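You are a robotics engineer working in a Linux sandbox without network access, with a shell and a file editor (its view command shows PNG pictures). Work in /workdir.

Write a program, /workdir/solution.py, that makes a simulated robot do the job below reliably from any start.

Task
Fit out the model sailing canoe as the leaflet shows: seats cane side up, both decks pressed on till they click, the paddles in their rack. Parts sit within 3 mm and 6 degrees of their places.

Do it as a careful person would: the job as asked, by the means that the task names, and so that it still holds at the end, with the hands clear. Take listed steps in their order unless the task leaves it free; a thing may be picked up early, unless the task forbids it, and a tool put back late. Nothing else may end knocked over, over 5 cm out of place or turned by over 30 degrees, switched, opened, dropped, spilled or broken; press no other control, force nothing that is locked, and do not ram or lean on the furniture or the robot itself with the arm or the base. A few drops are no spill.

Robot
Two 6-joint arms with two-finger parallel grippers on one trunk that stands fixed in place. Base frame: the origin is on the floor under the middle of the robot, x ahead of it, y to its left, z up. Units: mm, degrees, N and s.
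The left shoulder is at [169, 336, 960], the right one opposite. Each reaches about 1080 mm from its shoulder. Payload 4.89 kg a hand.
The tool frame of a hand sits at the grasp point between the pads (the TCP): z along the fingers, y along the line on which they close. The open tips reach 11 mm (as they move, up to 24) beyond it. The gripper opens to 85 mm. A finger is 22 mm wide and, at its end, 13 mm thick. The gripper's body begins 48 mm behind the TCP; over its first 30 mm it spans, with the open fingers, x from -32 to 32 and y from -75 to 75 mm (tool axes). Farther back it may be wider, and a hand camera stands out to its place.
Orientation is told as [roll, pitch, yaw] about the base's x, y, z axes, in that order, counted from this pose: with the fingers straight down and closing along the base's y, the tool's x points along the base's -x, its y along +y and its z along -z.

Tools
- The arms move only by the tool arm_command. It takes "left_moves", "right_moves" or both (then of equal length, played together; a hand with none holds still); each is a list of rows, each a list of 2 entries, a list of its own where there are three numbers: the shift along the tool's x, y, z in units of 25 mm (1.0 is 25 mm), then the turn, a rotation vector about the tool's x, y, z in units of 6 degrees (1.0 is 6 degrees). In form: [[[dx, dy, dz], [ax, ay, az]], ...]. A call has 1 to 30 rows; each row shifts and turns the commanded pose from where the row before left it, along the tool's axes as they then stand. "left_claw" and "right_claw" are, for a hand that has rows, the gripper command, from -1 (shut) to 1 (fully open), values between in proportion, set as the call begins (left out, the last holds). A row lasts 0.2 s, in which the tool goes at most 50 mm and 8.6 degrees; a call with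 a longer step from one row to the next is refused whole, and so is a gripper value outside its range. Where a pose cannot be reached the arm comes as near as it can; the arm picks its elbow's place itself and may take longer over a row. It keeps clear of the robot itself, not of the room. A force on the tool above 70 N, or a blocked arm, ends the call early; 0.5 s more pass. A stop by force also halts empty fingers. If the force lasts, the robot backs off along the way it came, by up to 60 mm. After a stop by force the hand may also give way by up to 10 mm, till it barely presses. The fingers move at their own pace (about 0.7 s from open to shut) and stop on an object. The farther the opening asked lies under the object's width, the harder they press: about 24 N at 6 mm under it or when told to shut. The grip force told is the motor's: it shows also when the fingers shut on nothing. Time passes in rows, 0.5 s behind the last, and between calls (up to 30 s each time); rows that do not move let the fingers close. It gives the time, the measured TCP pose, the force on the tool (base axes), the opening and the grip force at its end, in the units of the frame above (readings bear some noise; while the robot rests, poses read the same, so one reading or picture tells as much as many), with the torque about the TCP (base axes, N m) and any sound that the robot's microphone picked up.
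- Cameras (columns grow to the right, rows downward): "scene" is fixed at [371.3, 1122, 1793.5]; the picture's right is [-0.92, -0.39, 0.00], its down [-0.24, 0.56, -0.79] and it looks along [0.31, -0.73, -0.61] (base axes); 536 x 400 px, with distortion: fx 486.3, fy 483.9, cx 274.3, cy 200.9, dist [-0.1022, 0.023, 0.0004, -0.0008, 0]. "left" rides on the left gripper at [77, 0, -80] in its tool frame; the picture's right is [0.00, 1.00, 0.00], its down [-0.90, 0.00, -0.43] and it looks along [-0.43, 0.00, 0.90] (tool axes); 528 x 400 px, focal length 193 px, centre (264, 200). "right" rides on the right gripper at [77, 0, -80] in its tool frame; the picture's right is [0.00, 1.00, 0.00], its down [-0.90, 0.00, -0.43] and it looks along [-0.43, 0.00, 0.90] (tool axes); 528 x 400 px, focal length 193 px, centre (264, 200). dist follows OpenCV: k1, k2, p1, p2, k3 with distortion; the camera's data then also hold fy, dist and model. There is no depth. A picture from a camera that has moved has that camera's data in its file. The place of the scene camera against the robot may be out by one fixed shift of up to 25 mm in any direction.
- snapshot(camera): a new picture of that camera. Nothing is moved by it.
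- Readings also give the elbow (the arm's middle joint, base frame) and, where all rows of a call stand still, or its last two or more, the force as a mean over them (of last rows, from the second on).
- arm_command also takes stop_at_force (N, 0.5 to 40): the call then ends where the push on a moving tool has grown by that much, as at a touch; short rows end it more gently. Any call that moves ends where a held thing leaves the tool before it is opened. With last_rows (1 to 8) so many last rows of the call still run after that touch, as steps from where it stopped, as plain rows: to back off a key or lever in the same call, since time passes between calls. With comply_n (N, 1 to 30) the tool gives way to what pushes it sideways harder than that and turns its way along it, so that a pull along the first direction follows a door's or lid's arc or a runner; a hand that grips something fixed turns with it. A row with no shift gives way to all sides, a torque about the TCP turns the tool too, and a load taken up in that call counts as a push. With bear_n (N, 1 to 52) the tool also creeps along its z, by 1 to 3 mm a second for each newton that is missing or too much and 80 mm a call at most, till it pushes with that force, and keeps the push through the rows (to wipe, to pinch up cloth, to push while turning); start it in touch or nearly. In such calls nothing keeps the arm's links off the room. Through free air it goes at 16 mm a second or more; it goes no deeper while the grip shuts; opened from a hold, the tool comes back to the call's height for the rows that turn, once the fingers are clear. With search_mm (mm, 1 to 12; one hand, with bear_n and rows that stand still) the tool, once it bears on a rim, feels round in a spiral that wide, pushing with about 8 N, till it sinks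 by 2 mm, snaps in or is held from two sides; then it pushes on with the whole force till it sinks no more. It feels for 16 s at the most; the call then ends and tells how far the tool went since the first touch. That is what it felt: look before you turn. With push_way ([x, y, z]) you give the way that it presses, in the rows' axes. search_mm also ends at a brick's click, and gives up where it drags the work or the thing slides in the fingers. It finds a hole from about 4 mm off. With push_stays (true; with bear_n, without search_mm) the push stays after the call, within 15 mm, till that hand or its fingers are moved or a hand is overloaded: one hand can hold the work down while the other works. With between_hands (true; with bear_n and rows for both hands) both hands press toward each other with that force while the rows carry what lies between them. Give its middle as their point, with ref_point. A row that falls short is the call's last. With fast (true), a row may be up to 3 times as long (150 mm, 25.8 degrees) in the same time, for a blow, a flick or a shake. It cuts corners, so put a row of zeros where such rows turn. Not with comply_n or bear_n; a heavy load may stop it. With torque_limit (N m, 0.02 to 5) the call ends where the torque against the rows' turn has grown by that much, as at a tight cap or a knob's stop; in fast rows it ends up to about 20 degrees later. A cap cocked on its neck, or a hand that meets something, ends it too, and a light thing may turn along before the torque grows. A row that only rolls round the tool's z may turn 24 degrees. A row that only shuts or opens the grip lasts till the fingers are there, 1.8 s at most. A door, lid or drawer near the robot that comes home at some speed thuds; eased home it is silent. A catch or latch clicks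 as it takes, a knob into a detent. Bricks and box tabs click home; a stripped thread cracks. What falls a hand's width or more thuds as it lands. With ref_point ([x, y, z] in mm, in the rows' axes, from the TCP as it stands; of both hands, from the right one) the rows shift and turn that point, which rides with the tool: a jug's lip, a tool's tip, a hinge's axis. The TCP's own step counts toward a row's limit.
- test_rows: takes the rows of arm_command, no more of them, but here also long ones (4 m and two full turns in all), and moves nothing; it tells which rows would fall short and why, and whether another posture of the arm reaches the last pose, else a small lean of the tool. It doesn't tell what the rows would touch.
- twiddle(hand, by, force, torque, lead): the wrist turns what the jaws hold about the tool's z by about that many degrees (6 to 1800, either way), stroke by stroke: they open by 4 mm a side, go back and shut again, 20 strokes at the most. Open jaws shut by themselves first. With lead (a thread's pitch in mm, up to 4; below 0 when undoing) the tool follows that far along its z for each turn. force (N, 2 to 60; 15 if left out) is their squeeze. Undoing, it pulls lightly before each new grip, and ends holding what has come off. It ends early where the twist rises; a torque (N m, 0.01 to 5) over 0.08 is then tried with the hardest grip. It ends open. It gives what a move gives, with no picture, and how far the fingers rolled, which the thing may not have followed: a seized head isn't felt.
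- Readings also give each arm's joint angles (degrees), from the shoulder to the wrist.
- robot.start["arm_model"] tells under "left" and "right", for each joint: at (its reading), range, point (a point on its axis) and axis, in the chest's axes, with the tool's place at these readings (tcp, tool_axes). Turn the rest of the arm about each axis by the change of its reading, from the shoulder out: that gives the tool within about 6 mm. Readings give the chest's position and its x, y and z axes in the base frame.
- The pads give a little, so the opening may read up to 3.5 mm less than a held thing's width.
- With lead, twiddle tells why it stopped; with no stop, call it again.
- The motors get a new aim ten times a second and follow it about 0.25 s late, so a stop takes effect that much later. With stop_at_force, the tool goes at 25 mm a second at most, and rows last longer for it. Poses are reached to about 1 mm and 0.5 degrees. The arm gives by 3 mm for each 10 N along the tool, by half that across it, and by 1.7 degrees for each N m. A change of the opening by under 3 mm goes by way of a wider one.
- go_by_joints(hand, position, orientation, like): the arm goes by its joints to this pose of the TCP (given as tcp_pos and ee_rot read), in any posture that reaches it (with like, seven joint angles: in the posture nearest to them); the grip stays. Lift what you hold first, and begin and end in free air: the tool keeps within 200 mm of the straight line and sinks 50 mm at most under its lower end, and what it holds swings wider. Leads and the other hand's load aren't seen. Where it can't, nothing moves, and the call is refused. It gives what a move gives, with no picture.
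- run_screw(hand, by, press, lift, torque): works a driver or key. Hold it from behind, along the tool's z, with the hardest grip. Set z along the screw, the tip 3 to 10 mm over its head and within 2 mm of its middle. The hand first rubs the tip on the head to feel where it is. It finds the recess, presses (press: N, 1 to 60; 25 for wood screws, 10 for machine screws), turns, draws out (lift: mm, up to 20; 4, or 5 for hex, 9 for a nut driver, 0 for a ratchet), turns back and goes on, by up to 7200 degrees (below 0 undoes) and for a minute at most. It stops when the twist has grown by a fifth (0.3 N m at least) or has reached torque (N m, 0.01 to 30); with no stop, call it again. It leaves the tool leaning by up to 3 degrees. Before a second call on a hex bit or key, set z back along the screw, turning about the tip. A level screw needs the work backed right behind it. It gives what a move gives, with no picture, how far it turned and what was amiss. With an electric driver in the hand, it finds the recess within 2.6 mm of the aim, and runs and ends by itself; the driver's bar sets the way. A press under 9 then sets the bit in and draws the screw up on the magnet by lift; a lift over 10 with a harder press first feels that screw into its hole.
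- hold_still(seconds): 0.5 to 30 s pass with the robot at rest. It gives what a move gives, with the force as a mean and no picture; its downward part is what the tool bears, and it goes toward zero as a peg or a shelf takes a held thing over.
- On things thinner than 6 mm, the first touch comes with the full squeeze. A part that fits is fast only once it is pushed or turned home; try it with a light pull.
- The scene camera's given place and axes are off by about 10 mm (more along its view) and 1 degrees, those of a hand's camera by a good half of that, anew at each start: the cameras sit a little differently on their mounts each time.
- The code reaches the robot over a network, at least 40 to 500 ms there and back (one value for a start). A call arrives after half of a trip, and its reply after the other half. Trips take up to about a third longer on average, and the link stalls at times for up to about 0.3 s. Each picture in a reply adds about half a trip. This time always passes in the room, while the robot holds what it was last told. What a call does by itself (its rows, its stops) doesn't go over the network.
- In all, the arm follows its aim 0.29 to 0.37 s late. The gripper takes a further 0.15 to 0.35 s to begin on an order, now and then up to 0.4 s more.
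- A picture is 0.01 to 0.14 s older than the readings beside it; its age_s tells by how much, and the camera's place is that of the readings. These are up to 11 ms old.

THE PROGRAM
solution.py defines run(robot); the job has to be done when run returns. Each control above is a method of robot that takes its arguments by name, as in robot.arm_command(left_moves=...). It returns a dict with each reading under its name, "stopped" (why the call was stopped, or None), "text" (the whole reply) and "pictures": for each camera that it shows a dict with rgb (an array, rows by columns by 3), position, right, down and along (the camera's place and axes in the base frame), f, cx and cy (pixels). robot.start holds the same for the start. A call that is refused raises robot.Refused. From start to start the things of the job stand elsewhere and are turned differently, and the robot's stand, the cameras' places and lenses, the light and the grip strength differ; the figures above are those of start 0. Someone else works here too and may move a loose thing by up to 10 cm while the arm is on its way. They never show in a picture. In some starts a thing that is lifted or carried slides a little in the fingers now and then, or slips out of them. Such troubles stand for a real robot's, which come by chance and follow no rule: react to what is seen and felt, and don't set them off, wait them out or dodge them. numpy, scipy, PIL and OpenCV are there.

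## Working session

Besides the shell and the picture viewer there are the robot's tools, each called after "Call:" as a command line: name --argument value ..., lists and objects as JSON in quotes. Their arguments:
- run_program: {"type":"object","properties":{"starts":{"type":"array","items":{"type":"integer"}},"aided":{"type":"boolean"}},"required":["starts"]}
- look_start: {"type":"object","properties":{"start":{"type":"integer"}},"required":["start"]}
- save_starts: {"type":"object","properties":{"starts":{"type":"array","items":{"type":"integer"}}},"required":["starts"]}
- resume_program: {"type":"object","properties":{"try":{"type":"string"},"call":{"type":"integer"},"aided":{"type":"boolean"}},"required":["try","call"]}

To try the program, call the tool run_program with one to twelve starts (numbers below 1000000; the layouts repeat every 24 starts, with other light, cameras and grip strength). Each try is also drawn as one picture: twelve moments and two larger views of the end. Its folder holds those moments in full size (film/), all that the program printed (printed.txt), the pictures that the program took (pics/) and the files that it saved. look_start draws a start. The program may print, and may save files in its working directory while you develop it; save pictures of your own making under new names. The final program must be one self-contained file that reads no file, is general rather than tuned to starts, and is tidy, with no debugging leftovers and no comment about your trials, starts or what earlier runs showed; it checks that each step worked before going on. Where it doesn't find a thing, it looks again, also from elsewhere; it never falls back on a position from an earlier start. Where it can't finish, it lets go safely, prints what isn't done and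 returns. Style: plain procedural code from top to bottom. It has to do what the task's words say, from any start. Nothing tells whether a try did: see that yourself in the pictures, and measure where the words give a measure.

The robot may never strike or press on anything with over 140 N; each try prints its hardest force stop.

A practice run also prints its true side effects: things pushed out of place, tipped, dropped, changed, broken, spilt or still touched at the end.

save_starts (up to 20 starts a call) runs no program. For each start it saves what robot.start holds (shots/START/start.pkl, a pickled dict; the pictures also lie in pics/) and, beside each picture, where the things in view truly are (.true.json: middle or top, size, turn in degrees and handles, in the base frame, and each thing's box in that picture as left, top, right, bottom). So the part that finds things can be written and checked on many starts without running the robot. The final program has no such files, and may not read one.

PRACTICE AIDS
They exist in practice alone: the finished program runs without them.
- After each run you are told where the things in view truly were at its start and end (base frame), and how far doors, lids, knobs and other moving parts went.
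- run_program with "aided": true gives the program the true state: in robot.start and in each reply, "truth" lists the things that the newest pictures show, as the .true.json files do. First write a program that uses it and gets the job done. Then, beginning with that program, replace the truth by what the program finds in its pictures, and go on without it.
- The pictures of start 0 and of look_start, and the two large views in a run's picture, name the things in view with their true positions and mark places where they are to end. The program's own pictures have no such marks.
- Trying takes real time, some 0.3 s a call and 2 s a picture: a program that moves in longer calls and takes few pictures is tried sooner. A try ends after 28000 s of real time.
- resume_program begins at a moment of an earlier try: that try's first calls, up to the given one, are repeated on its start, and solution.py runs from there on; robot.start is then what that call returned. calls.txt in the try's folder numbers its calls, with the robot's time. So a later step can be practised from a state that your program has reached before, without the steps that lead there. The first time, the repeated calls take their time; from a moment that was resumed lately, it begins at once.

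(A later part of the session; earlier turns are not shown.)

Call:
run_program --starts '[0,1,2,3,4,5,6,7,8,9,10,11]' --aided true

```text
start 0: the program ran to its end; ended at 76 s after 38 calls; force stops 0; side effects: none; picture: runs/013_start0/film.png
truly, at the start (base frame, mm): short seat middle [967.0, 407.0, 748.0], turned -2.0 degrees; carrying yoke middle [918.0, 244.0, 760.0], turned -91.0 degrees; long seat middle [916.0, 186.0, 760.0], turned -91.0 degrees; mast thwart middle [828.0, 408.0, 744.0], turned 172.0 degrees; floor board middle [937.0, -67.0, 744.0], turned -46.0 degrees; mast middle [904.0, -250.0, 838.0], turned -73.0 degrees; pennant middle [962.0, -443.0, 783.0], turned 107.0 degrees; paddle middle [932.0, -344.0, 811.0], turned 17.0 degrees; paddle middle [944.0, -383.0, 811.0], turned 17.0 degrees; bow deck middle [749.0, -311.0, 752.0], turned -83.0 degrees; stern deck middle [737.0, 325.0, 752.0], turned -76.0 degrees
truly, at the end (base frame, mm): short seat middle [967.0, 407.0, 748.0], turned -2.0 degrees; carrying yoke middle [918.0, 244.0, 760.0], turned -91.0 degrees; long seat middle [916.0, 186.0, 760.0], turned -91.0 degrees; mast thwart middle [828.0, 408.0, 744.0], turned 172.0 degrees; floor board middle [937.0, -67.0, 744.0], turned -46.0 degrees; mast middle [904.0, -250.0, 838.0], turned -73.0 degrees; pennant middle [962.0, -443.0, 783.0], turned 107.0 degrees; paddle middle [932.0, -344.0, 811.0], turned 17.0 degrees; paddle middle [944.0, -383.0, 811.0], turned 17.0 degrees; bow deck middle [749.0, -311.0, 752.0], turned -83.0 degrees; stern deck middle [737.0, 325.0, 752.0], turned -76.0 degrees

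start 1: the program ran to its end; ended at 70 s after 38 calls; force stops 0; side effects: none; picture: runs/013_start1/film.png
truly, at the start (base frame, mm): short seat middle [938.0, 329.0, 744.0], turned 96.0 degrees; carrying yoke middle [894.0, 126.0, 760.0], turned -92.0 degrees; long seat middle [892.0, 68.0, 760.0], turned -92.0 degrees; mast thwart middle [800.0, 277.0, 744.0], turned -178.0 degrees; floor board middle [897.0, -63.0, 744.0], turned -41.0 degrees; mast middle [916.0, -216.0, 838.0], turned -86.0 degrees; pennant middle [931.0, -417.0, 783.0], turned 94.0 degrees; paddle middle [923.0, -313.0, 811.0], turned 4.0 degrees; paddle middle [926.0, -354.0, 811.0], turned 4.0 degrees; bow deck middle [764.0, -407.0, 752.0], turned -180.0 degrees; stern deck middle [699.0, 197.0, 752.0], turned 79.0 degrees; canoe hull middle [722.0, -90.0, 789.0], turned -90.0 degrees; parts rest middle [895.0, 171.0, 748.0], turned -92.0 degrees; parts block middle [923.0, -315.0, 751.0], turned -86.0 degrees
truly, at the end (base frame, mm): short seat middle [938.0, 329.0, 744.0], turned 96.0 degrees; carrying yoke middle [894.0, 126.0, 760.0], turned -92.0 degrees; long seat middle [892.0, 68.0, 760.0], turned -92.0 degrees; mast thwart middle [800.0, 277.0, 744.0], turned -178.0 degrees; floor board middle [897.0, -63.0, 744.0], turned -41.0 degrees; mast middle [916.0, -216.0, 838.0], turned -86.0 degrees; pennant middle [931.0, -417.0, 783.0], turned 94.0 degrees; paddle middle [923.0, -313.0, 811.0], turned 4.0 degrees; paddle middle [926.0, -354.0, 811.0], turned 4.0 degrees; bow deck middle [764.0, -407.0, 752.0], turned -180.0 degrees; stern deck middle [699.0, 197.0, 752.0], turned 79.0 degrees

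start 2: the program ran to its end; ended at 76 s after 38 calls; force stops 0; side effects: none; picture: runs/013_start2/film.png
truly, at the start (base frame, mm): short seat middle [919.0, 274.0, 744.0], turned 40.0 degrees; carrying yoke middle [873.0, 60.0, 760.0], turned -84.0 degrees; long seat middle [878.0, 2.0, 760.0], turned -84.0 degrees; mast thwart middle [882.0, -117.0, 753.0], turned -26.0 degrees; floor board middle [918.0, -148.0, 744.0], turned -56.0 degrees; mast middle [848.0, -311.0, 838.0], turned -88.0 degrees; pennant middle [857.0, -513.0, 783.0], turned 92.0 degrees; paddle middle [853.0, -409.0, 811.0], turned 2.0 degrees; paddle middle [854.0, -450.0, 811.0], turned 2.0 degrees; bow deck middle [1045.0, -546.0, 752.0], turned 37.0 degrees; stern deck middle [737.0, 183.0, 752.0], turned 43.0 degrees; canoe hull middle [722.0, -140.0, 789.0], turned -90.0 degrees; parts rest middle [868.0, 105.0, 748.0], turned -84.0 degrees
truly, at the end (base frame, mm): short seat middle [919.0, 274.0, 744.0], turned 40.0 degrees; carrying yoke middle [873.0, 60.0, 760.0], turned -84.0 degrees; long seat middle [878.0, 2.0, 760.0], turned -84.0 degrees; mast thwart middle [882.0, -117.0, 753.0], turned -26.0 degrees; floor board middle [918.0, -148.0, 744.0], turned -56.0 degrees; mast middle [848.0, -311.0, 838.0], turned -88.0 degrees; pennant middle [857.0, -513.0, 783.0], turned 92.0 degrees; paddle middle [853.0, -409.0, 811.0], turned 2.0 degrees; paddle middle [854.0, -450.0, 811.0], turned 2.0 degrees; bow deck middle [1045.0, -546.0, 752.0], turned 37.0 degrees; stern deck middle [737.0, 183.0, 752.0], turned 43.0 degrees

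start 3: the program ran to its end; ended at 72 s after 38 calls; force stops 0; side effects: none; picture: runs/013_start3/film.png
truly, at the start (base frame, mm): short seat middle [867.0, 20.0, 753.0], turned -47.0 degrees; carrying yoke middle [909.0, 236.0, 760.0], turned -92.0 degrees; long seat middle [907.0, 178.0, 760.0], turned -92.0 degrees; mast thwart middle [792.0, 255.0, 744.0], turned 55.0 degrees; floor board middle [894.0, -20.0, 744.0], turned -58.0 degrees; mast middle [891.0, -247.0, 838.0], turned -85.0 degrees; pennant middle [908.0, -448.0, 783.0], turned 95.0 degrees; paddle middle [899.0, -344.0, 811.0], turned 5.0 degrees; paddle middle [903.0, -385.0, 811.0], turned 5.0 degrees; bow deck middle [773.0, -355.0, 752.0], turned 130.0 degrees; stern deck middle [736.0, 364.0, 752.0], turned 11.0 degrees; parts block middle [900.0, -347.0, 751.0], turned -85.0 degrees; canoe hull middle [722.0, -40.0, 789.0], turned -90.0 degrees; wooden triangle middle [804.0, -575.0, 748.0], turned -42.0 degrees; parts rest middle [910.0, 281.0, 748.0], turned -92.0 degrees
truly, at the end (base frame, mm): short seat middle [867.0, 20.0, 753.0], turned -47.0 degrees; carrying yoke middle [909.0, 236.0, 760.0], turned -92.0 degrees; long seat middle [907.0, 178.0, 760.0], turned -92.0 degrees; mast thwart middle [792.0, 255.0, 744.0], turned 55.0 degrees; floor board middle [894.0, -20.0, 744.0], turned -58.0 degrees; mast middle [891.0, -247.0, 838.0], turned -85.0 degrees; pennant middle [908.0, -448.0, 783.0], turned 95.0 degrees; paddle middle [899.0, -344.0, 811.0], turned 5.0 degrees; paddle middle [903.0, -385.0, 811.0], turned 5.0 degrees; bow deck middle [773.0, -355.0, 752.0], turned 130.0 degrees; stern deck middle [736.0, 364.0, 752.0], turned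 11.0 degrees

start 4: the program ran to its end; ended at 67 s after 38 calls; force stops 0; side effects: none; picture: runs/013_start4/film.png
truly, at the start (base frame, mm): short seat middle [830.0, 384.0, 744.0], turned 102.0 degrees; carrying yoke middle [930.0, 274.0, 760.0], turned -77.0 degrees; long seat middle [942.0, 218.0, 760.0], turned -77.0 degrees; mast thwart middle [759.0, 385.0, 744.0], turned -7.0 degrees; floor board middle [911.0, 37.0, 744.0], turned -93.0 degrees; mast middle [947.0, -204.0, 838.0], turned -96.0 degrees; pennant middle [925.0, -405.0, 783.0], turned 84.0 degrees; paddle middle [936.0, -302.0, 811.0], turned -6.0 degrees; paddle middle [932.0, -343.0, 811.0], turned -6.0 degrees; bow deck middle [769.0, -314.0, 752.0], turned -176.0 degrees; stern deck middle [666.0, 313.0, 752.0], turned -119.0 degrees; canoe hull middle [722.0, 10.0, 789.0], turned -90.0 degrees
truly, at the end (base frame, mm): short seat middle [830.0, 384.0, 744.0], turned 102.0 degrees; carrying yoke middle [930.0, 274.0, 760.0], turned -77.0 degrees; long seat middle [942.0, 218.0, 760.0], turned -77.0 degrees; mast thwart middle [759.0, 385.0, 744.0], turned -7.0 degrees; floor board middle [911.0, 37.0, 744.0], turned -93.0 degrees; mast middle [947.0, -204.0, 838.0], turned -96.0 degrees; pennant middle [925.0, -405.0, 783.0], turned 84.0 degrees; paddle middle [936.0, -302.0, 811.0], turned -6.0 degrees; paddle middle [932.0, -343.0, 811.0], turned -6.0 degrees; bow deck middle [769.0, -314.0, 752.0], turned -176.0 degrees; stern deck middle [666.0, 313.0, 752.0], turned -119.0 degrees

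start 5: the program ran to its end; ended at 81 s after 38 calls; force stops 0; side effects: none; picture: runs/013_start5/film.png
truly, at the start (base frame, mm): short seat middle [963.0, 315.0, 747.0], turned 136.0 degrees; carrying yoke middle [896.0, 224.0, 760.0], turned -90.0 degrees; long seat middle [896.0, 166.0, 760.0], turned -90.0 degrees; mast thwart middle [976.0, 170.0, 744.0], turned -170.0 degrees; floor board middle [926.0, 12.0, 744.0], turned -28.0 degrees; mast middle [844.0, -159.0, 838.0], turned -89.0 degrees; pennant middle [850.0, -361.0, 783.0], turned 91.0 degrees; paddle middle [847.0, -257.0, 811.0], turned 1.0 degrees; paddle middle [848.0, -298.0, 811.0], turned 1.0 degrees; bow deck middle [720.0, -306.0, 752.0], turned -60.0 degrees; stern deck middle [797.0, 388.0, 752.0], turned -23.0 degrees; parts block middle [847.0, -259.0, 751.0], turned -89.0 degrees; wooden triangle middle [804.0, -525.0, 748.0], turned -42.0 degrees; canoe hull middle [722.0, 10.0, 789.0], turned -90.0 degrees; parts rest middle [895.0, 269.0, 748.0], turned -90.0 degrees
truly, at the end (base frame, mm): short seat middle [963.0, 315.0, 747.0], turned 136.0 degrees; carrying yoke middle [896.0, 224.0, 760.0], turned -90.0 degrees; long seat middle [896.0, 166.0, 760.0], turned -90.0 degrees; mast thwart middle [976.0, 170.0, 744.0], turned -170.0 degrees; floor board middle [926.0, 12.0, 744.0], turned -28.0 degrees; mast middle [844.0, -159.0, 838.0], turned -89.0 degrees; pennant middle [850.0, -361.0, 783.0], turned 91.0 degrees; paddle middle [847.0, -257.0, 811.0], turned 1.0 degrees; paddle middle [848.0, -298.0, 811.0], turned 1.0 degrees; bow deck middle [720.0, -306.0, 752.0], turned -60.0 degrees; stern deck middle [797.0, 388.0, 752.0],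 turned -23.0 degrees

start 6: the program ran to its end; ended at 78 s after 38 calls; force stops 0; side effects: none; picture: runs/013_start6/film.png
truly, at the start (base frame, mm): short seat middle [854.0, 385.0, 748.0], turned -163.0 degrees; carrying yoke middle [876.0, 196.0, 760.0], turned -100.0 degrees; long seat middle [866.0, 139.0, 760.0], turned -100.0 degrees; mast thwart middle [850.0, 26.0, 744.0], turned -101.0 degrees; floor board middle [1006.0, -345.0, 744.0], turned 56.0 degrees; mast middle [897.0, -240.0, 838.0], turned -90.0 degrees; pennant middle [899.0, -442.0, 783.0], turned 90.0 degrees; paddle middle [898.0, -338.0, 811.0], turned 0.0 degrees; paddle middle [898.0, -379.0, 811.0], turned 0.0 degrees; bow deck middle [703.0, -349.0, 752.0], turned 121.0 degrees; stern deck middle [655.0, 268.0, 752.0], turned -16.0 degrees; parts rest middle [885.0, 240.0, 748.0], turned -100.0 degrees
truly, at the end (base frame, mm): short seat middle [854.0, 385.0, 748.0], turned -163.0 degrees; carrying yoke middle [876.0, 196.0, 760.0], turned -100.0 degrees; long seat middle [866.0, 139.0, 760.0], turned -100.0 degrees; mast thwart middle [850.0, 26.0, 744.0], turned -101.0 degrees; floor board middle [1006.0, -345.0, 744.0], turned 56.0 degrees; mast middle [897.0, -240.0, 838.0], turned -90.0 degrees; pennant middle [899.0, -442.0, 783.0], turned 90.0 degrees; paddle middle [898.0, -338.0, 811.0], turned 0.0 degrees; paddle middle [898.0, -379.0, 811.0], turned 0.0 degrees; bow deck middle [703.0, -349.0, 752.0], turned 121.0 degrees; stern deck middle [655.0, 268.0, 752.0], turned -16.0 degrees

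start 7: the program ran to its end; ended at 69 s after 38 calls; force stops 0; side effects: none; picture: runs/013_start7/film.png
truly, at the start (base frame, mm): short seat middle [844.0, 404.0, 744.0], turned 123.0 degrees; carrying yoke middle [885.0, 178.0, 760.0], turned -82.0 degrees; long seat middle [893.0, 120.0, 760.0], turned -82.0 degrees; mast thwart middle [818.0, 290.0, 753.0], turned -73.0 degrees; floor board middle [897.0, -60.0, 744.0], turned 59.0 degrees; mast middle [886.0, -225.0, 838.0], turned -89.0 degrees; pennant middle [891.0, -427.0, 783.0], turned 91.0 degrees; paddle middle [888.0, -323.0, 811.0], turned 1.0 degrees; paddle middle [889.0, -364.0, 811.0], turned 1.0 degrees; bow deck middle [1012.0, -441.0, 752.0], turned -120.0 degrees; stern deck middle [700.0, 294.0, 752.0], turned -109.0 degrees; parts rest middle [879.0, 222.0, 748.0], turned -82.0 degrees; canoe hull middle [722.0, -40.0, 789.0], turned -90.0 degrees; wooden circle middle [750.0, -690.0, 748.0], turned -90.0 degrees
truly, at the end (base frame, mm): short seat middle [844.0, 404.0, 744.0], turned 123.0 degrees; carrying yoke middle [885.0, 178.0, 760.0], turned -82.0 degrees; long seat middle [893.0, 120.0, 760.0], turned -82.0 degrees; mast thwart middle [818.0, 290.0, 753.0], turned -73.0 degrees; floor board middle [897.0, -60.0, 744.0], turned 59.0 degrees; mast middle [886.0, -225.0, 838.0], turned -89.0 degrees; pennant middle [891.0, -427.0, 783.0], turned 91.0 degrees; paddle middle [888.0, -323.0, 811.0], turned 1.0 degrees; paddle middle [889.0, -364.0, 811.0], turned 1.0 degrees; bow deck middle [1012.0, -441.0, 752.0], turned -120.0 degrees; stern deck middle [700.0, 294.0, 752.0], turned -109.0 degrees

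start 8: the program ran to its end; ended at 77 s after 38 calls; force stops 0; side effects: none; picture: runs/013_start8/film.png
truly, at the start (base frame, mm): short seat middle [846.0, 274.0, 748.0], turned -101.0 degrees; carrying yoke middle [913.0, 233.0, 760.0], turned -82.0 degrees; long seat middle [921.0, 175.0, 760.0], turned -82.0 degrees; mast thwart middle [777.0, 366.0, 744.0], turned -14.0 degrees; floor board middle [906.0, 12.0, 744.0], turned -114.0 degrees; mast middle [846.0, -251.0, 838.0], turned -89.0 degrees; pennant middle [850.0, -453.0, 783.0], turned 91.0 degrees; paddle middle [848.0, -349.0, 811.0], turned 1.0 degrees; paddle middle [849.0, -390.0, 811.0], turned 1.0 degrees; bow deck middle [709.0, -345.0, 752.0], turned -99.0 degrees; stern deck middle [692.0, 331.0, 752.0], turned -141.0 degrees; canoe hull middle [722.0, -40.0, 789.0], turned -90.0 degrees; parts block middle [848.0, -351.0, 751.0], turned -89.0 degrees
truly, at the end (base frame, mm): short seat middle [846.0, 274.0, 748.0], turned -101.0 degrees; carrying yoke middle [913.0, 233.0, 760.0], turned -82.0 degrees; long seat middle [921.0, 175.0, 760.0], turned -82.0 degrees; mast thwart middle [777.0, 366.0, 744.0], turned -14.0 degrees; floor board middle [906.0, 12.0, 744.0], turned -114.0 degrees; mast middle [846.0, -251.0, 838.0], turned -89.0 degrees; pennant middle [850.0, -453.0, 783.0], turned 91.0 degrees; paddle middle [848.0, -349.0, 811.0], turned 1.0 degrees; paddle middle [849.0, -390.0, 811.0], turned 1.0 degrees; bow deck middle [709.0, -345.0, 752.0], turned -99.0 degrees; stern deck middle [692.0, 331.0, 752.0], turned -141.0 degrees

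start 9: the program ran to its end; ended at 77 s after 38 calls; force stops 0; side effects: none; picture: runs/013_start9/film.png
truly, at the start (base frame, mm): short seat middle [832.0, 386.0, 757.0], turned 88.0 degrees; carrying yoke middle [882.0, 295.0, 760.0], turned -81.0 degrees; long seat middle [891.0, 238.0, 760.0], turned -81.0 degrees; mast thwart middle [718.0, 353.0, 744.0], turned -163.0 degrees; floor board middle [892.0, 113.0, 744.0], turned 50.0 degrees; mast middle [859.0, -84.0, 838.0], turned -84.0 degrees; pennant middle [880.0, -285.0, 783.0], turned 96.0 degrees; paddle middle [869.0, -181.0, 811.0], turned 6.0 degrees; paddle middle [873.0, -222.0, 811.0], turned 6.0 degrees; bow deck middle [757.0, -274.0, 752.0], turned -25.0 degrees; stern deck middle [740.0, 467.0, 752.0], turned 165.0 degrees; parts rest middle [875.0, 340.0, 748.0], turned -81.0 degrees; canoe hull middle [722.0, 60.0, 789.0], turned -90.0 degrees
truly, at the end (base frame, mm): short seat middle [832.0, 386.0, 757.0], turned 88.0 degrees; carrying yoke middle [882.0, 295.0, 760.0], turned -81.0 degrees; long seat middle [891.0, 238.0, 760.0], turned -81.0 degrees; mast thwart middle [718.0, 353.0, 744.0], turned -163.0 degrees; floor board middle [892.0, 113.0, 744.0], turned 50.0 degrees; mast middle [859.0, -84.0, 838.0], turned -84.0 degrees; pennant middle [880.0, -285.0, 783.0], turned 96.0 degrees; paddle middle [869.0, -181.0, 811.0], turned 6.0 degrees; paddle middle [873.0, -222.0, 811.0], turned 6.0 degrees; bow deck middle [757.0, -274.0, 752.0], turned -25.0 degrees; stern deck middle [740.0, 467.0, 752.0], turned 165.0 degrees

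start 10: the program ran to its end; ended at 74 s after 38 calls; force stops 0; side effects: none; picture: runs/013_start10/film.png
truly, at the start (base frame, mm): short seat middle [682.0, 375.0, 744.0], turned -160.0 degrees; carrying yoke middle [910.0, 309.0, 760.0], turned -81.0 degrees; long seat middle [920.0, 252.0, 760.0], turned -81.0 degrees; mast thwart middle [985.0, 208.0, 744.0], turned -65.0 degrees; floor board middle [896.0, 21.0, 744.0], turned 38.0 degrees; mast middle [897.0, -150.0, 838.0], turned -96.0 degrees; pennant middle [876.0, -351.0, 783.0], turned 84.0 degrees; paddle middle [887.0, -248.0, 811.0], turned -6.0 degrees; paddle middle [882.0, -289.0, 811.0], turned -6.0 degrees; bow deck middle [995.0, -98.0, 752.0], turned -157.0 degrees; stern deck middle [884.0, 149.0, 752.0], turned -110.0 degrees; canoe hull middle [722.0, 60.0, 789.0], turned -90.0 degrees
truly, at the end (base frame, mm): short seat middle [682.0, 375.0, 744.0], turned -160.0 degrees; carrying yoke middle [910.0, 309.0, 760.0], turned -81.0 degrees; long seat middle [920.0, 252.0, 760.0], turned -81.0 degrees; mast thwart middle [985.0, 208.0, 744.0], turned -65.0 degrees; floor board middle [896.0, 21.0, 744.0], turned 38.0 degrees; mast middle [897.0, -150.0, 838.0], turned -96.0 degrees; pennant middle [876.0, -351.0, 783.0], turned 84.0 degrees; paddle middle [887.0, -248.0, 811.0], turned -6.0 degrees; paddle middle [882.0, -289.0, 811.0], turned -6.0 degrees; bow deck middle [995.0, -98.0, 752.0], turned -157.0 degrees; stern deck middle [884.0, 149.0, 752.0], turned -110.0 degrees

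start 11: the program ran to its end; ended at 70 s after 38 calls; force stops 0; side effects: none; picture: runs/013_start11/film.png
truly, at the start (base frame, mm): short seat middle [824.0, 422.0, 755.0], turned 133.0 degrees; carrying yoke middle [882.0, 274.0, 760.0], turned -83.0 degrees; long seat middle [889.0, 217.0, 760.0], turned -83.0 degrees; mast thwart middle [980.0, 395.0, 744.0], turned 39.0 degrees; floor board middle [891.0, 32.0, 744.0], turned -91.0 degrees; mast middle [901.0, -193.0, 838.0], turned -93.0 degrees; pennant middle [891.0, -394.0, 783.0], turned 87.0 degrees; paddle middle [896.0, -290.0, 811.0], turned -3.0 degrees; paddle middle [894.0, -331.0, 811.0], turned -3.0 degrees; bow deck middle [850.0, -133.0, 752.0], turned 179.0 degrees; stern deck middle [712.0, 300.0, 752.0], turned 11.0 degrees; wooden circle middle [750.0, -640.0, 748.0], turned -90.0 degrees
truly, at the end (base frame, mm): short seat middle [824.0, 422.0, 755.0], turned 133.0 degrees; carrying yoke middle [882.0, 274.0, 760.0], turned -83.0 degrees; long seat middle [889.0, 217.0, 760.0], turned -83.0 degrees; mast thwart middle [980.0, 395.0, 744.0], turned 39.0 degrees; floor board middle [891.0, 32.0, 744.0], turned -91.0 degrees; mast middle [901.0, -193.0, 838.0], turned -93.0 degrees; pennant middle [891.0, -394.0, 783.0], turned 87.0 degrees; paddle middle [896.0, -290.0, 811.0], turned -3.0 degrees; paddle middle [894.0, -331.0, 811.0], turned -3.0 degrees; bow deck middle [850.0, -133.0, 752.0], turned 179.0 degrees; stern deck middle [712.0, 300.0, 752.0], turned 11.0 degrees
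```

```bash
cd /workdir && ls && ls dev runs | head -80 && cat solution.py
```

```text
dev
pics
runs
shots
show_truth.py
solution.py
start0
tab.py
dev:
E4.pkl
ba.py
h1.py
h2.py
mont.py
motion.py
ortho.py
proto.py
proto2.py
t.py

runs:
002_start1
004_start4
005_start4
006_start4
007_start4
008_start4
009_start4
010_start4
011_start4
012_start4
013_start0
013_start1
013_start10
013_start11
013_start2
013_start3
013_start4
013_start5
013_start6
013_start7
013_start8
013_start9
import numpy as np, cv2, pickle
from scipy.spatial.transform import Rotation as Rot
R0=np.diag([-1.,1.,-1.])
def rpy(r,p,y): return Rot.from_euler('xyz',[r,p,y],degrees=True).as_matrix()@R0
def torpy(R): return Rot.from_matrix(R@R0).as_euler('xyz',degrees=True)
CAMP=np.array([77.,0,-80]); CAMR=np.array([[0,1,0],[-0.9026,0,-0.4305],[-0.4305,0,0.9026]]).T
class Arm:
    def __init__(s,robot,h):
        s.r=robot;s.h=h;s.last=robot.start
        s.p=np.array(robot.start[h+'_tcp_pos'],float); s.R=rpy(*robot.start[h+'_ee_rot'])
    def meas(s): return np.array(s.last[s.h+'_tcp_pos'],float), rpy(*s.last[s.h+'_ee_rot'])
    def rows(s,p,R,step=40,ang=8):
        p=np.array(p,float)
        rv=Rot.from_matrix(s.R.T@R).as_rotvec()
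        n=max(1,int(np.ceil(max(np.linalg.norm(p-s.p)/step,np.degrees(np.linalg.norm(rv))/ang))))
        out=[];Rc=s.R
        for i in range(n):
            d=Rc.T@(p-s.p)/n
            out.append([list(d/25),list(np.degrees(rv)/n/6)])
            Rc=Rc@Rot.from_rotvec(rv/n).as_matrix()
        return out
    def go(s,p,R=None,claw=None,step=40,ang=8,hold=0,**kw):
        if R is None:R=s.R
        rows=s.rows(p,R,step,ang)+[[[0,0,0],[0,0,0]]]*hold
        for i in range(0,len(rows),30):
            a={s.h+'_moves':rows[i:i+30]}
            if claw is not None:a[s.h+'_claw']=claw
            s.last=s.r.arm_command(**a,**kw)
            if s.last['stopped']:break
        s.p=np.array(p,float);s.R=R
        mp,mR=s.meas()
        if s.last['stopped'] or np.linalg.norm(mp-s.p)>8:
            print('stopped',s.last['stopped'],s.p,mp); s.p,s.R=mp,mR
        return s.last
    def campose(s,c,R): return np.array(c)-R@CAMP
def snap(robot,h,name):
    r=robot.snapshot(camera=h); pic=r['pictures'][h]
    pickle.dump({'h':h,'pic':pic,'r':{k:v for k,v in r.items() if k!='pictures'}},open(name+'.pkl','wb'))
    return pic
def ik(h,p,R):
    """joint angles (6) and stretch for a UR-like arm; None if out of reach"""
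    sg=1 if h=='left' else -1
    B=np.array([60,420*sg,960.])
    W=np.array(p)-242*R[:,2]-B
    rho=np.hypot(W[0],W[1])
    if rho<140: return None
    az=np.arctan2(W[1],W[0])+sg*np.arcsin(134/rho)
    r=np.array([np.cos(az),np.sin(az),0]);u=np.array([-np.sin(az),np.cos(az),0])
    a=np.cross(R[:,2],u); n=np.linalg.norm(a)
    if n<0.2: return None
    a/=n
    W1=W-100*a
    d=np.hypot(W1@r,W1[2])
    x6=np.cross(u,a)
    # roll of the last joint
    yref=np.cross(a,R[:,2]); q7=np.degrees(np.arctan2(-R[:,1]@a,R[:,1]@yref))
    return d,np.degrees(az),q7
def view(T,az,dist,el=64.5,up=0):
    """tool pose whose camera looks at T along azimuth az, el degrees down; T sits `up` degrees above the picture's middle"""
    R=rpy(0,0,az)@Rot.from_euler('y',(el+0-up-64.5),degrees=True).as_matrix()
    a=np.radians(az);e=np.radians(el)
    c=np.array(T)-dist*np.array([np.cos(a)*np.cos(e),np.sin(a)*np.cos(e),-np.sin(e)])
    return c-R@CAMP,R
def goyaw(A,p,R,**kw):
    y0=torpy(A.R)[2]; y1=torpy(R)[2]
    a=ik(A.h,A.p,A.R)[2]; b=ik(A.h,p,R)[2]
    if abs(a-b)>150:
        A.go((A.p+np.array(p))/2,rpy(0,0,y0+(b-a)/2))
    return A.go(p,R,hold=2,**kw)
def snapA(A,name):
    r=A.r.snapshot(camera=A.h); pic=r['pictures'][A.h]
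    pickle.dump({'h':A.h,'pic':pic,'r':{k:v for k,v in A.last.items() if k!='pictures'},'truth':r.get('truth')},open(name+'.pkl','wb'))
    return pic
def run(robot):
    L=Arm(robot,'left');Rr=Arm(robot,'right')
    allt={}
    def sn(A,name):
        snapA(A,name)
        for t in pickle.load(open(name+'.pkl','rb'))['truth']: allt[t['name']+str(t['centre'][1] if t['name']=='paddle' else '')]=t
    for A,s in ((Rr,-1),(L,1)):
        A.go([400,600*s,1080],R0)
    for A,s in ((L,1),(Rr,-1)):
        for i,(x,y) in enumerate(((860,440),(840,220),(770,20))):
            A.go([x,y*s,1030],rpy(0,-12,0),hold=1); sn(A,'s%s%d'%(A.h[0],i))
        hy=allt['canoe hull']['centre'][1]
        for i,(dx,dy,z,r,p,yaw) in enumerate(((-20,100,905,0,-30,0),(0,120,890,0,0,80),(0,110,890,0,0,0),(0,130,905,0,-25,-90),(0,110,890,0,0,-175))):
            P=[698+dx,hy+dy*s,z];R=rpy(r,p,yaw*s);k=ik(A.h,P,R)
            if k[0]>812: print('far',i,k)
            goyaw(A,P,R); sn(A,'c%s%d'%(A.h[0],i))
        goyaw(A,[600,hy+150*s,1030],rpy(0,0,-80*s))
        A.go([400,600*s,1080],R0)
    pickle.dump(allt,open('truth.pk','wb'))
```

```bash
cd /workdir && for s in 0 1 2 3 4 5 6 7 8 9 10 11; do echo "== $s"; cat runs/013_start$s/printed.txt | cut -c1-200 | head -20; done; cat dev/ba.py | head -60; cat dev/ortho.py; cat dev/mont.py
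```

```text
== 0
== 1
== 2
== 3
== 4
== 5
== 6
== 7
== 8
== 9
== 10
== 11
import numpy as np,cv2,pickle,glob,sys
from scipy.spatial.transform import Rotation as Rot
from scipy.optimize import least_squares
exec(open('/workdir/dev/motion.py').read())
def load(f):
    d=pickle.load(open(f,'rb'));p=d['pic'];r=d['r']
    h=d['h']
    C=np.stack([p['right'],p['down'],p['along']],1); C=Rot.from_matrix(C).as_matrix()
    return dict(h=h,rgb=p['rgb'],c=np.array(p['position']),C=C,name=f,r=r,f=p['f'])
def cam(v,e):
    return v['c']+v['C']@e[:3], v['C']@Rot.from_rotvec(np.radians(e[3:6])).as_matrix()
def proj(v,e,P):
    c,C=cam(v,e);q=(P-c)@C; x=q[...,:2]/q[...,2:]
    f=193+(e[6] if len(e)>6 else 0)
    if len(e)>7: x=x*(1+e[7]*(x**2).sum(-1,keepdims=True))
    pp=np.array([263.5,199.5])+(e[8:10] if len(e)>8 else 0)
    return x*f+pp
def rays(v,e,uv):
    c,C=cam(v,e);f=193+(e[6] if len(e)>6 else 0)
    pp=np.array([263.5,199.5])+(e[8:10] if len(e)>8 else 0)
    x=(uv-pp)/f
    if len(e)>7:
        x0=x.copy()
        for _ in range(4): x=x0/(1+e[7]*(x**2).sum(-1,keepdims=True))
    d=np.concatenate([x,np.ones(x.shape[:-1]+(1,))],-1)@C.T
    return c,d/np.linalg.norm(d,axis=-1,keepdims=True)
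def match(V):
    sift=cv2.SIFT_create(contrastThreshold=0.01,enable_precise_upscale=True)
    for h in ('left','right'):
        ims=[v['rgb'] for v in V if v['h']==h]
        if not ims: continue
        m=(np.percentile(np.stack(ims).max(-1),85,axis=0)<110).astype(np.uint8); m[:230]=0
        m=1-cv2.dilate(m,np.ones((15,15)))
        for v in V:
            if v['h']==h:
                k,v['des']=sift.detectAndCompute(cv2.cvtColor(v['rgb'],cv2.COLOR_RGB2GRAY),m)
                v['kp']=np.array([q.pt for q in k])
    bf=cv2.BFMatcher();M=[]
    for i in range(len(V)):
        for j in range(i):
            a,b=V[i],V[j]
            ms=[m for m,n in bf.knnMatch(a['des'],b['des'],k=2) if m.distance<0.7*n.distance]
            if len(ms)<8: continue
            M.append((i,j,a['kp'][[m.queryIdx for m in ms]],b['kp'][[m.trainIdx for m in ms]]))
    return M
def epi(V,E,M):
    out=[]
    for i,j,ua,ub in M:
        ca,da=rays(V[i],E[V[i]['h']],ua);cb,db=rays(V[j],E[V[j]['h']],ub)
        t=cb-ca
        na=np.cross(t,db);nb=np.cross(t,da)
        out.append((da*na).sum(1)/np.sqrt((na**2).sum(1)+(nb**2).sum(1))*193)
    return out
def calibrate(V,M,n=6):
    x=np.zeros(2*n)
    def mk(x): return {'left':x[:n],'right':x[n:]}
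    for th in (12,4,1.5,1.0):
        r=epi(V,mk(x),M)
        M2=[(i,j,a[np.abs(q)<th],b[np.abs(q)<th]) for (i,j,a,b),q in zip(M,r) if (np.abs(q)<th).sum()>3]
        s=least_squares(lambda x:np.concatenate(epi(V,mk(x),M2)+[x*1e-3]),x,loss='cauchy',f_scale=th/4)
import sys; sys.path.insert(0,'/workdir/dev')
from ba import *
def gmask(V):
    M={}
    for h in ('left','right'):
        ims=[v['rgb'] for v in V if v['h']==h]
        if not ims: continue
        m=(np.percentile(np.stack(ims).max(-1),80,axis=0)<110).astype(np.uint8); m[:230]=0
        M[h]=1-cv2.dilate(m,np.ones((9,9)))
    return M
def plane(V,E,O,U,W,ur,wr,sc=8,pw=4,maxang=40,med=True,GM=None,nbest=6):
    """picture of the plane O+u*U+w*W; columns u, rows w"""
    O,U,W=[np.array(a,float) for a in (O,U,W)]
    us=np.arange(ur[0],ur[1],1/sc)+.5/sc;ws=np.arange(wr[0],wr[1],1/sc)+.5/sc
    P=O+us[None,:,None]*U+ws[:,None,None]*W
    N=np.cross(U,W);mid=P.mean((0,1));cand=[]
    for v in V:
        c,C=cam(v,E[v['h']]);d=c-mid;ca=abs(d@N)/np.linalg.norm(d)
        if ca<np.cos(np.radians(maxang)) or (mid-c)@C[:,2]<20: continue
        uv=proj(v,E[v['h']],P).astype(np.float32)
        ok=cv2.remap(GM[v['h']] if GM else np.ones((400,528),np.uint8),uv[...,0],uv[...,1],cv2.INTER_NEAREST)
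        if ok.mean()<0.97: continue
        cand.append((ca**pw/((mid-c)@C[:,2]),cv2.remap(v['rgb'],uv[...,0],uv[...,1],cv2.INTER_CUBIC).astype(np.float32)))
    cand.sort(key=lambda a:-a[0]);cand=cand[:nbest]
    S=np.stack([c[1] for c in cand])
    return S.mean(0),S,us,ws
def grid(im,ur,wr,sc,step=5,label=''):
    im=np.ascontiguousarray(np.clip(im,0,255).astype(np.uint8)[...,::-1])
    for u in np.arange(np.ceil(ur[0]/step)*step,ur[1],step):
        x=int(round((u-ur[0])*sc)); cv2.line(im,(x,0),(x,6),(255,255,0),1)
        if u%(2*step)==0: cv2.putText(im,'%g'%u,(x-10,17),0,0.38,(255,255,0),1)
        for w in np.arange(np.ceil(wr[0]/step)*step,wr[1],step):
            y=int(round((w-wr[0])*sc)); im[max(y-1,0):y+1,max(x-1,0):x+1]=(255,255,0)
    for w in np.arange(np.ceil(wr[0]/step)*step,wr[1],step):
        y=int(round((w-wr[0])*sc))
        if w%(2*step)==0: cv2.putText(im,'%g'%w,(2,y+4),0,0.38,(255,255,0),1)
    cv2.putText(im,label,(30,im.shape[0]-6),0,0.5,(255,0,255),2)
    return im
def sweep(V,E,c,half,zs,GM,maxang=50,nbest=10):
    out=[]
    for z in zs:
        m,S,_,_=plane(V,E,[c[0],c[1],z],[0,1,0],[1,0,0],(-half[1],half[1]),(-half[0],half[0]),sc=3,maxang=maxang,GM=GM,nbest=nbest)
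        g=S.mean(-1);g=g-g.mean((1,2),keepdims=True);g/=g.std((1,2),keepdims=True)
        out.append(g.var(0).mean())
    return np.array(out)
def tile(ims,cols):
    h=max(i.shape[0] for i in ims)+4;w=max(i.shape[1] for i in ims)+4
    W=np.zeros((h*((len(ims)+cols-1)//cols),w*cols,3),np.uint8)
    for k,i in enumerate(ims): W[h*(k//cols):h*(k//cols)+i.shape[0],w*(k%cols):w*(k%cols)+i.shape[1]]=i
    return W
import sys,pickle,cv2,numpy as np
# usage: mont.py out scale cols files...
out,sc,cols=sys.argv[1],float(sys.argv[2]),int(sys.argv[3])
ims=[]
for f in sys.argv[4:]:
    rot=f.endswith('@'); f=f.rstrip('@')
    im=pickle.load(open(f,'rb'))['pic']['rgb'][...,::-1] if f.endswith('pkl') else cv2.imread(f)
    if rot: im=im[::-1,::-1]
    im=cv2.resize(np.ascontiguousarray(im),None,fx=sc,fy=sc,interpolation=cv2.INTER_CUBIC)
    cv2.putText(im,f.split('/')[-1],(3,14),0,0.5,(255,0,255),1)
    ims.append(im)
h=max(i.shape[0] for i in ims);w=max(i.shape[1] for i in ims)
W=np.zeros((h*((len(ims)+cols-1)//cols),w*cols,3),np.uint8)
for k,i in enumerate(ims): W[h*(k//cols):h*(k//cols)+i.shape[0],w*(k%cols):w*(k%cols)+i.shape[1]]=i
cv2.imwrite(out,W)
```

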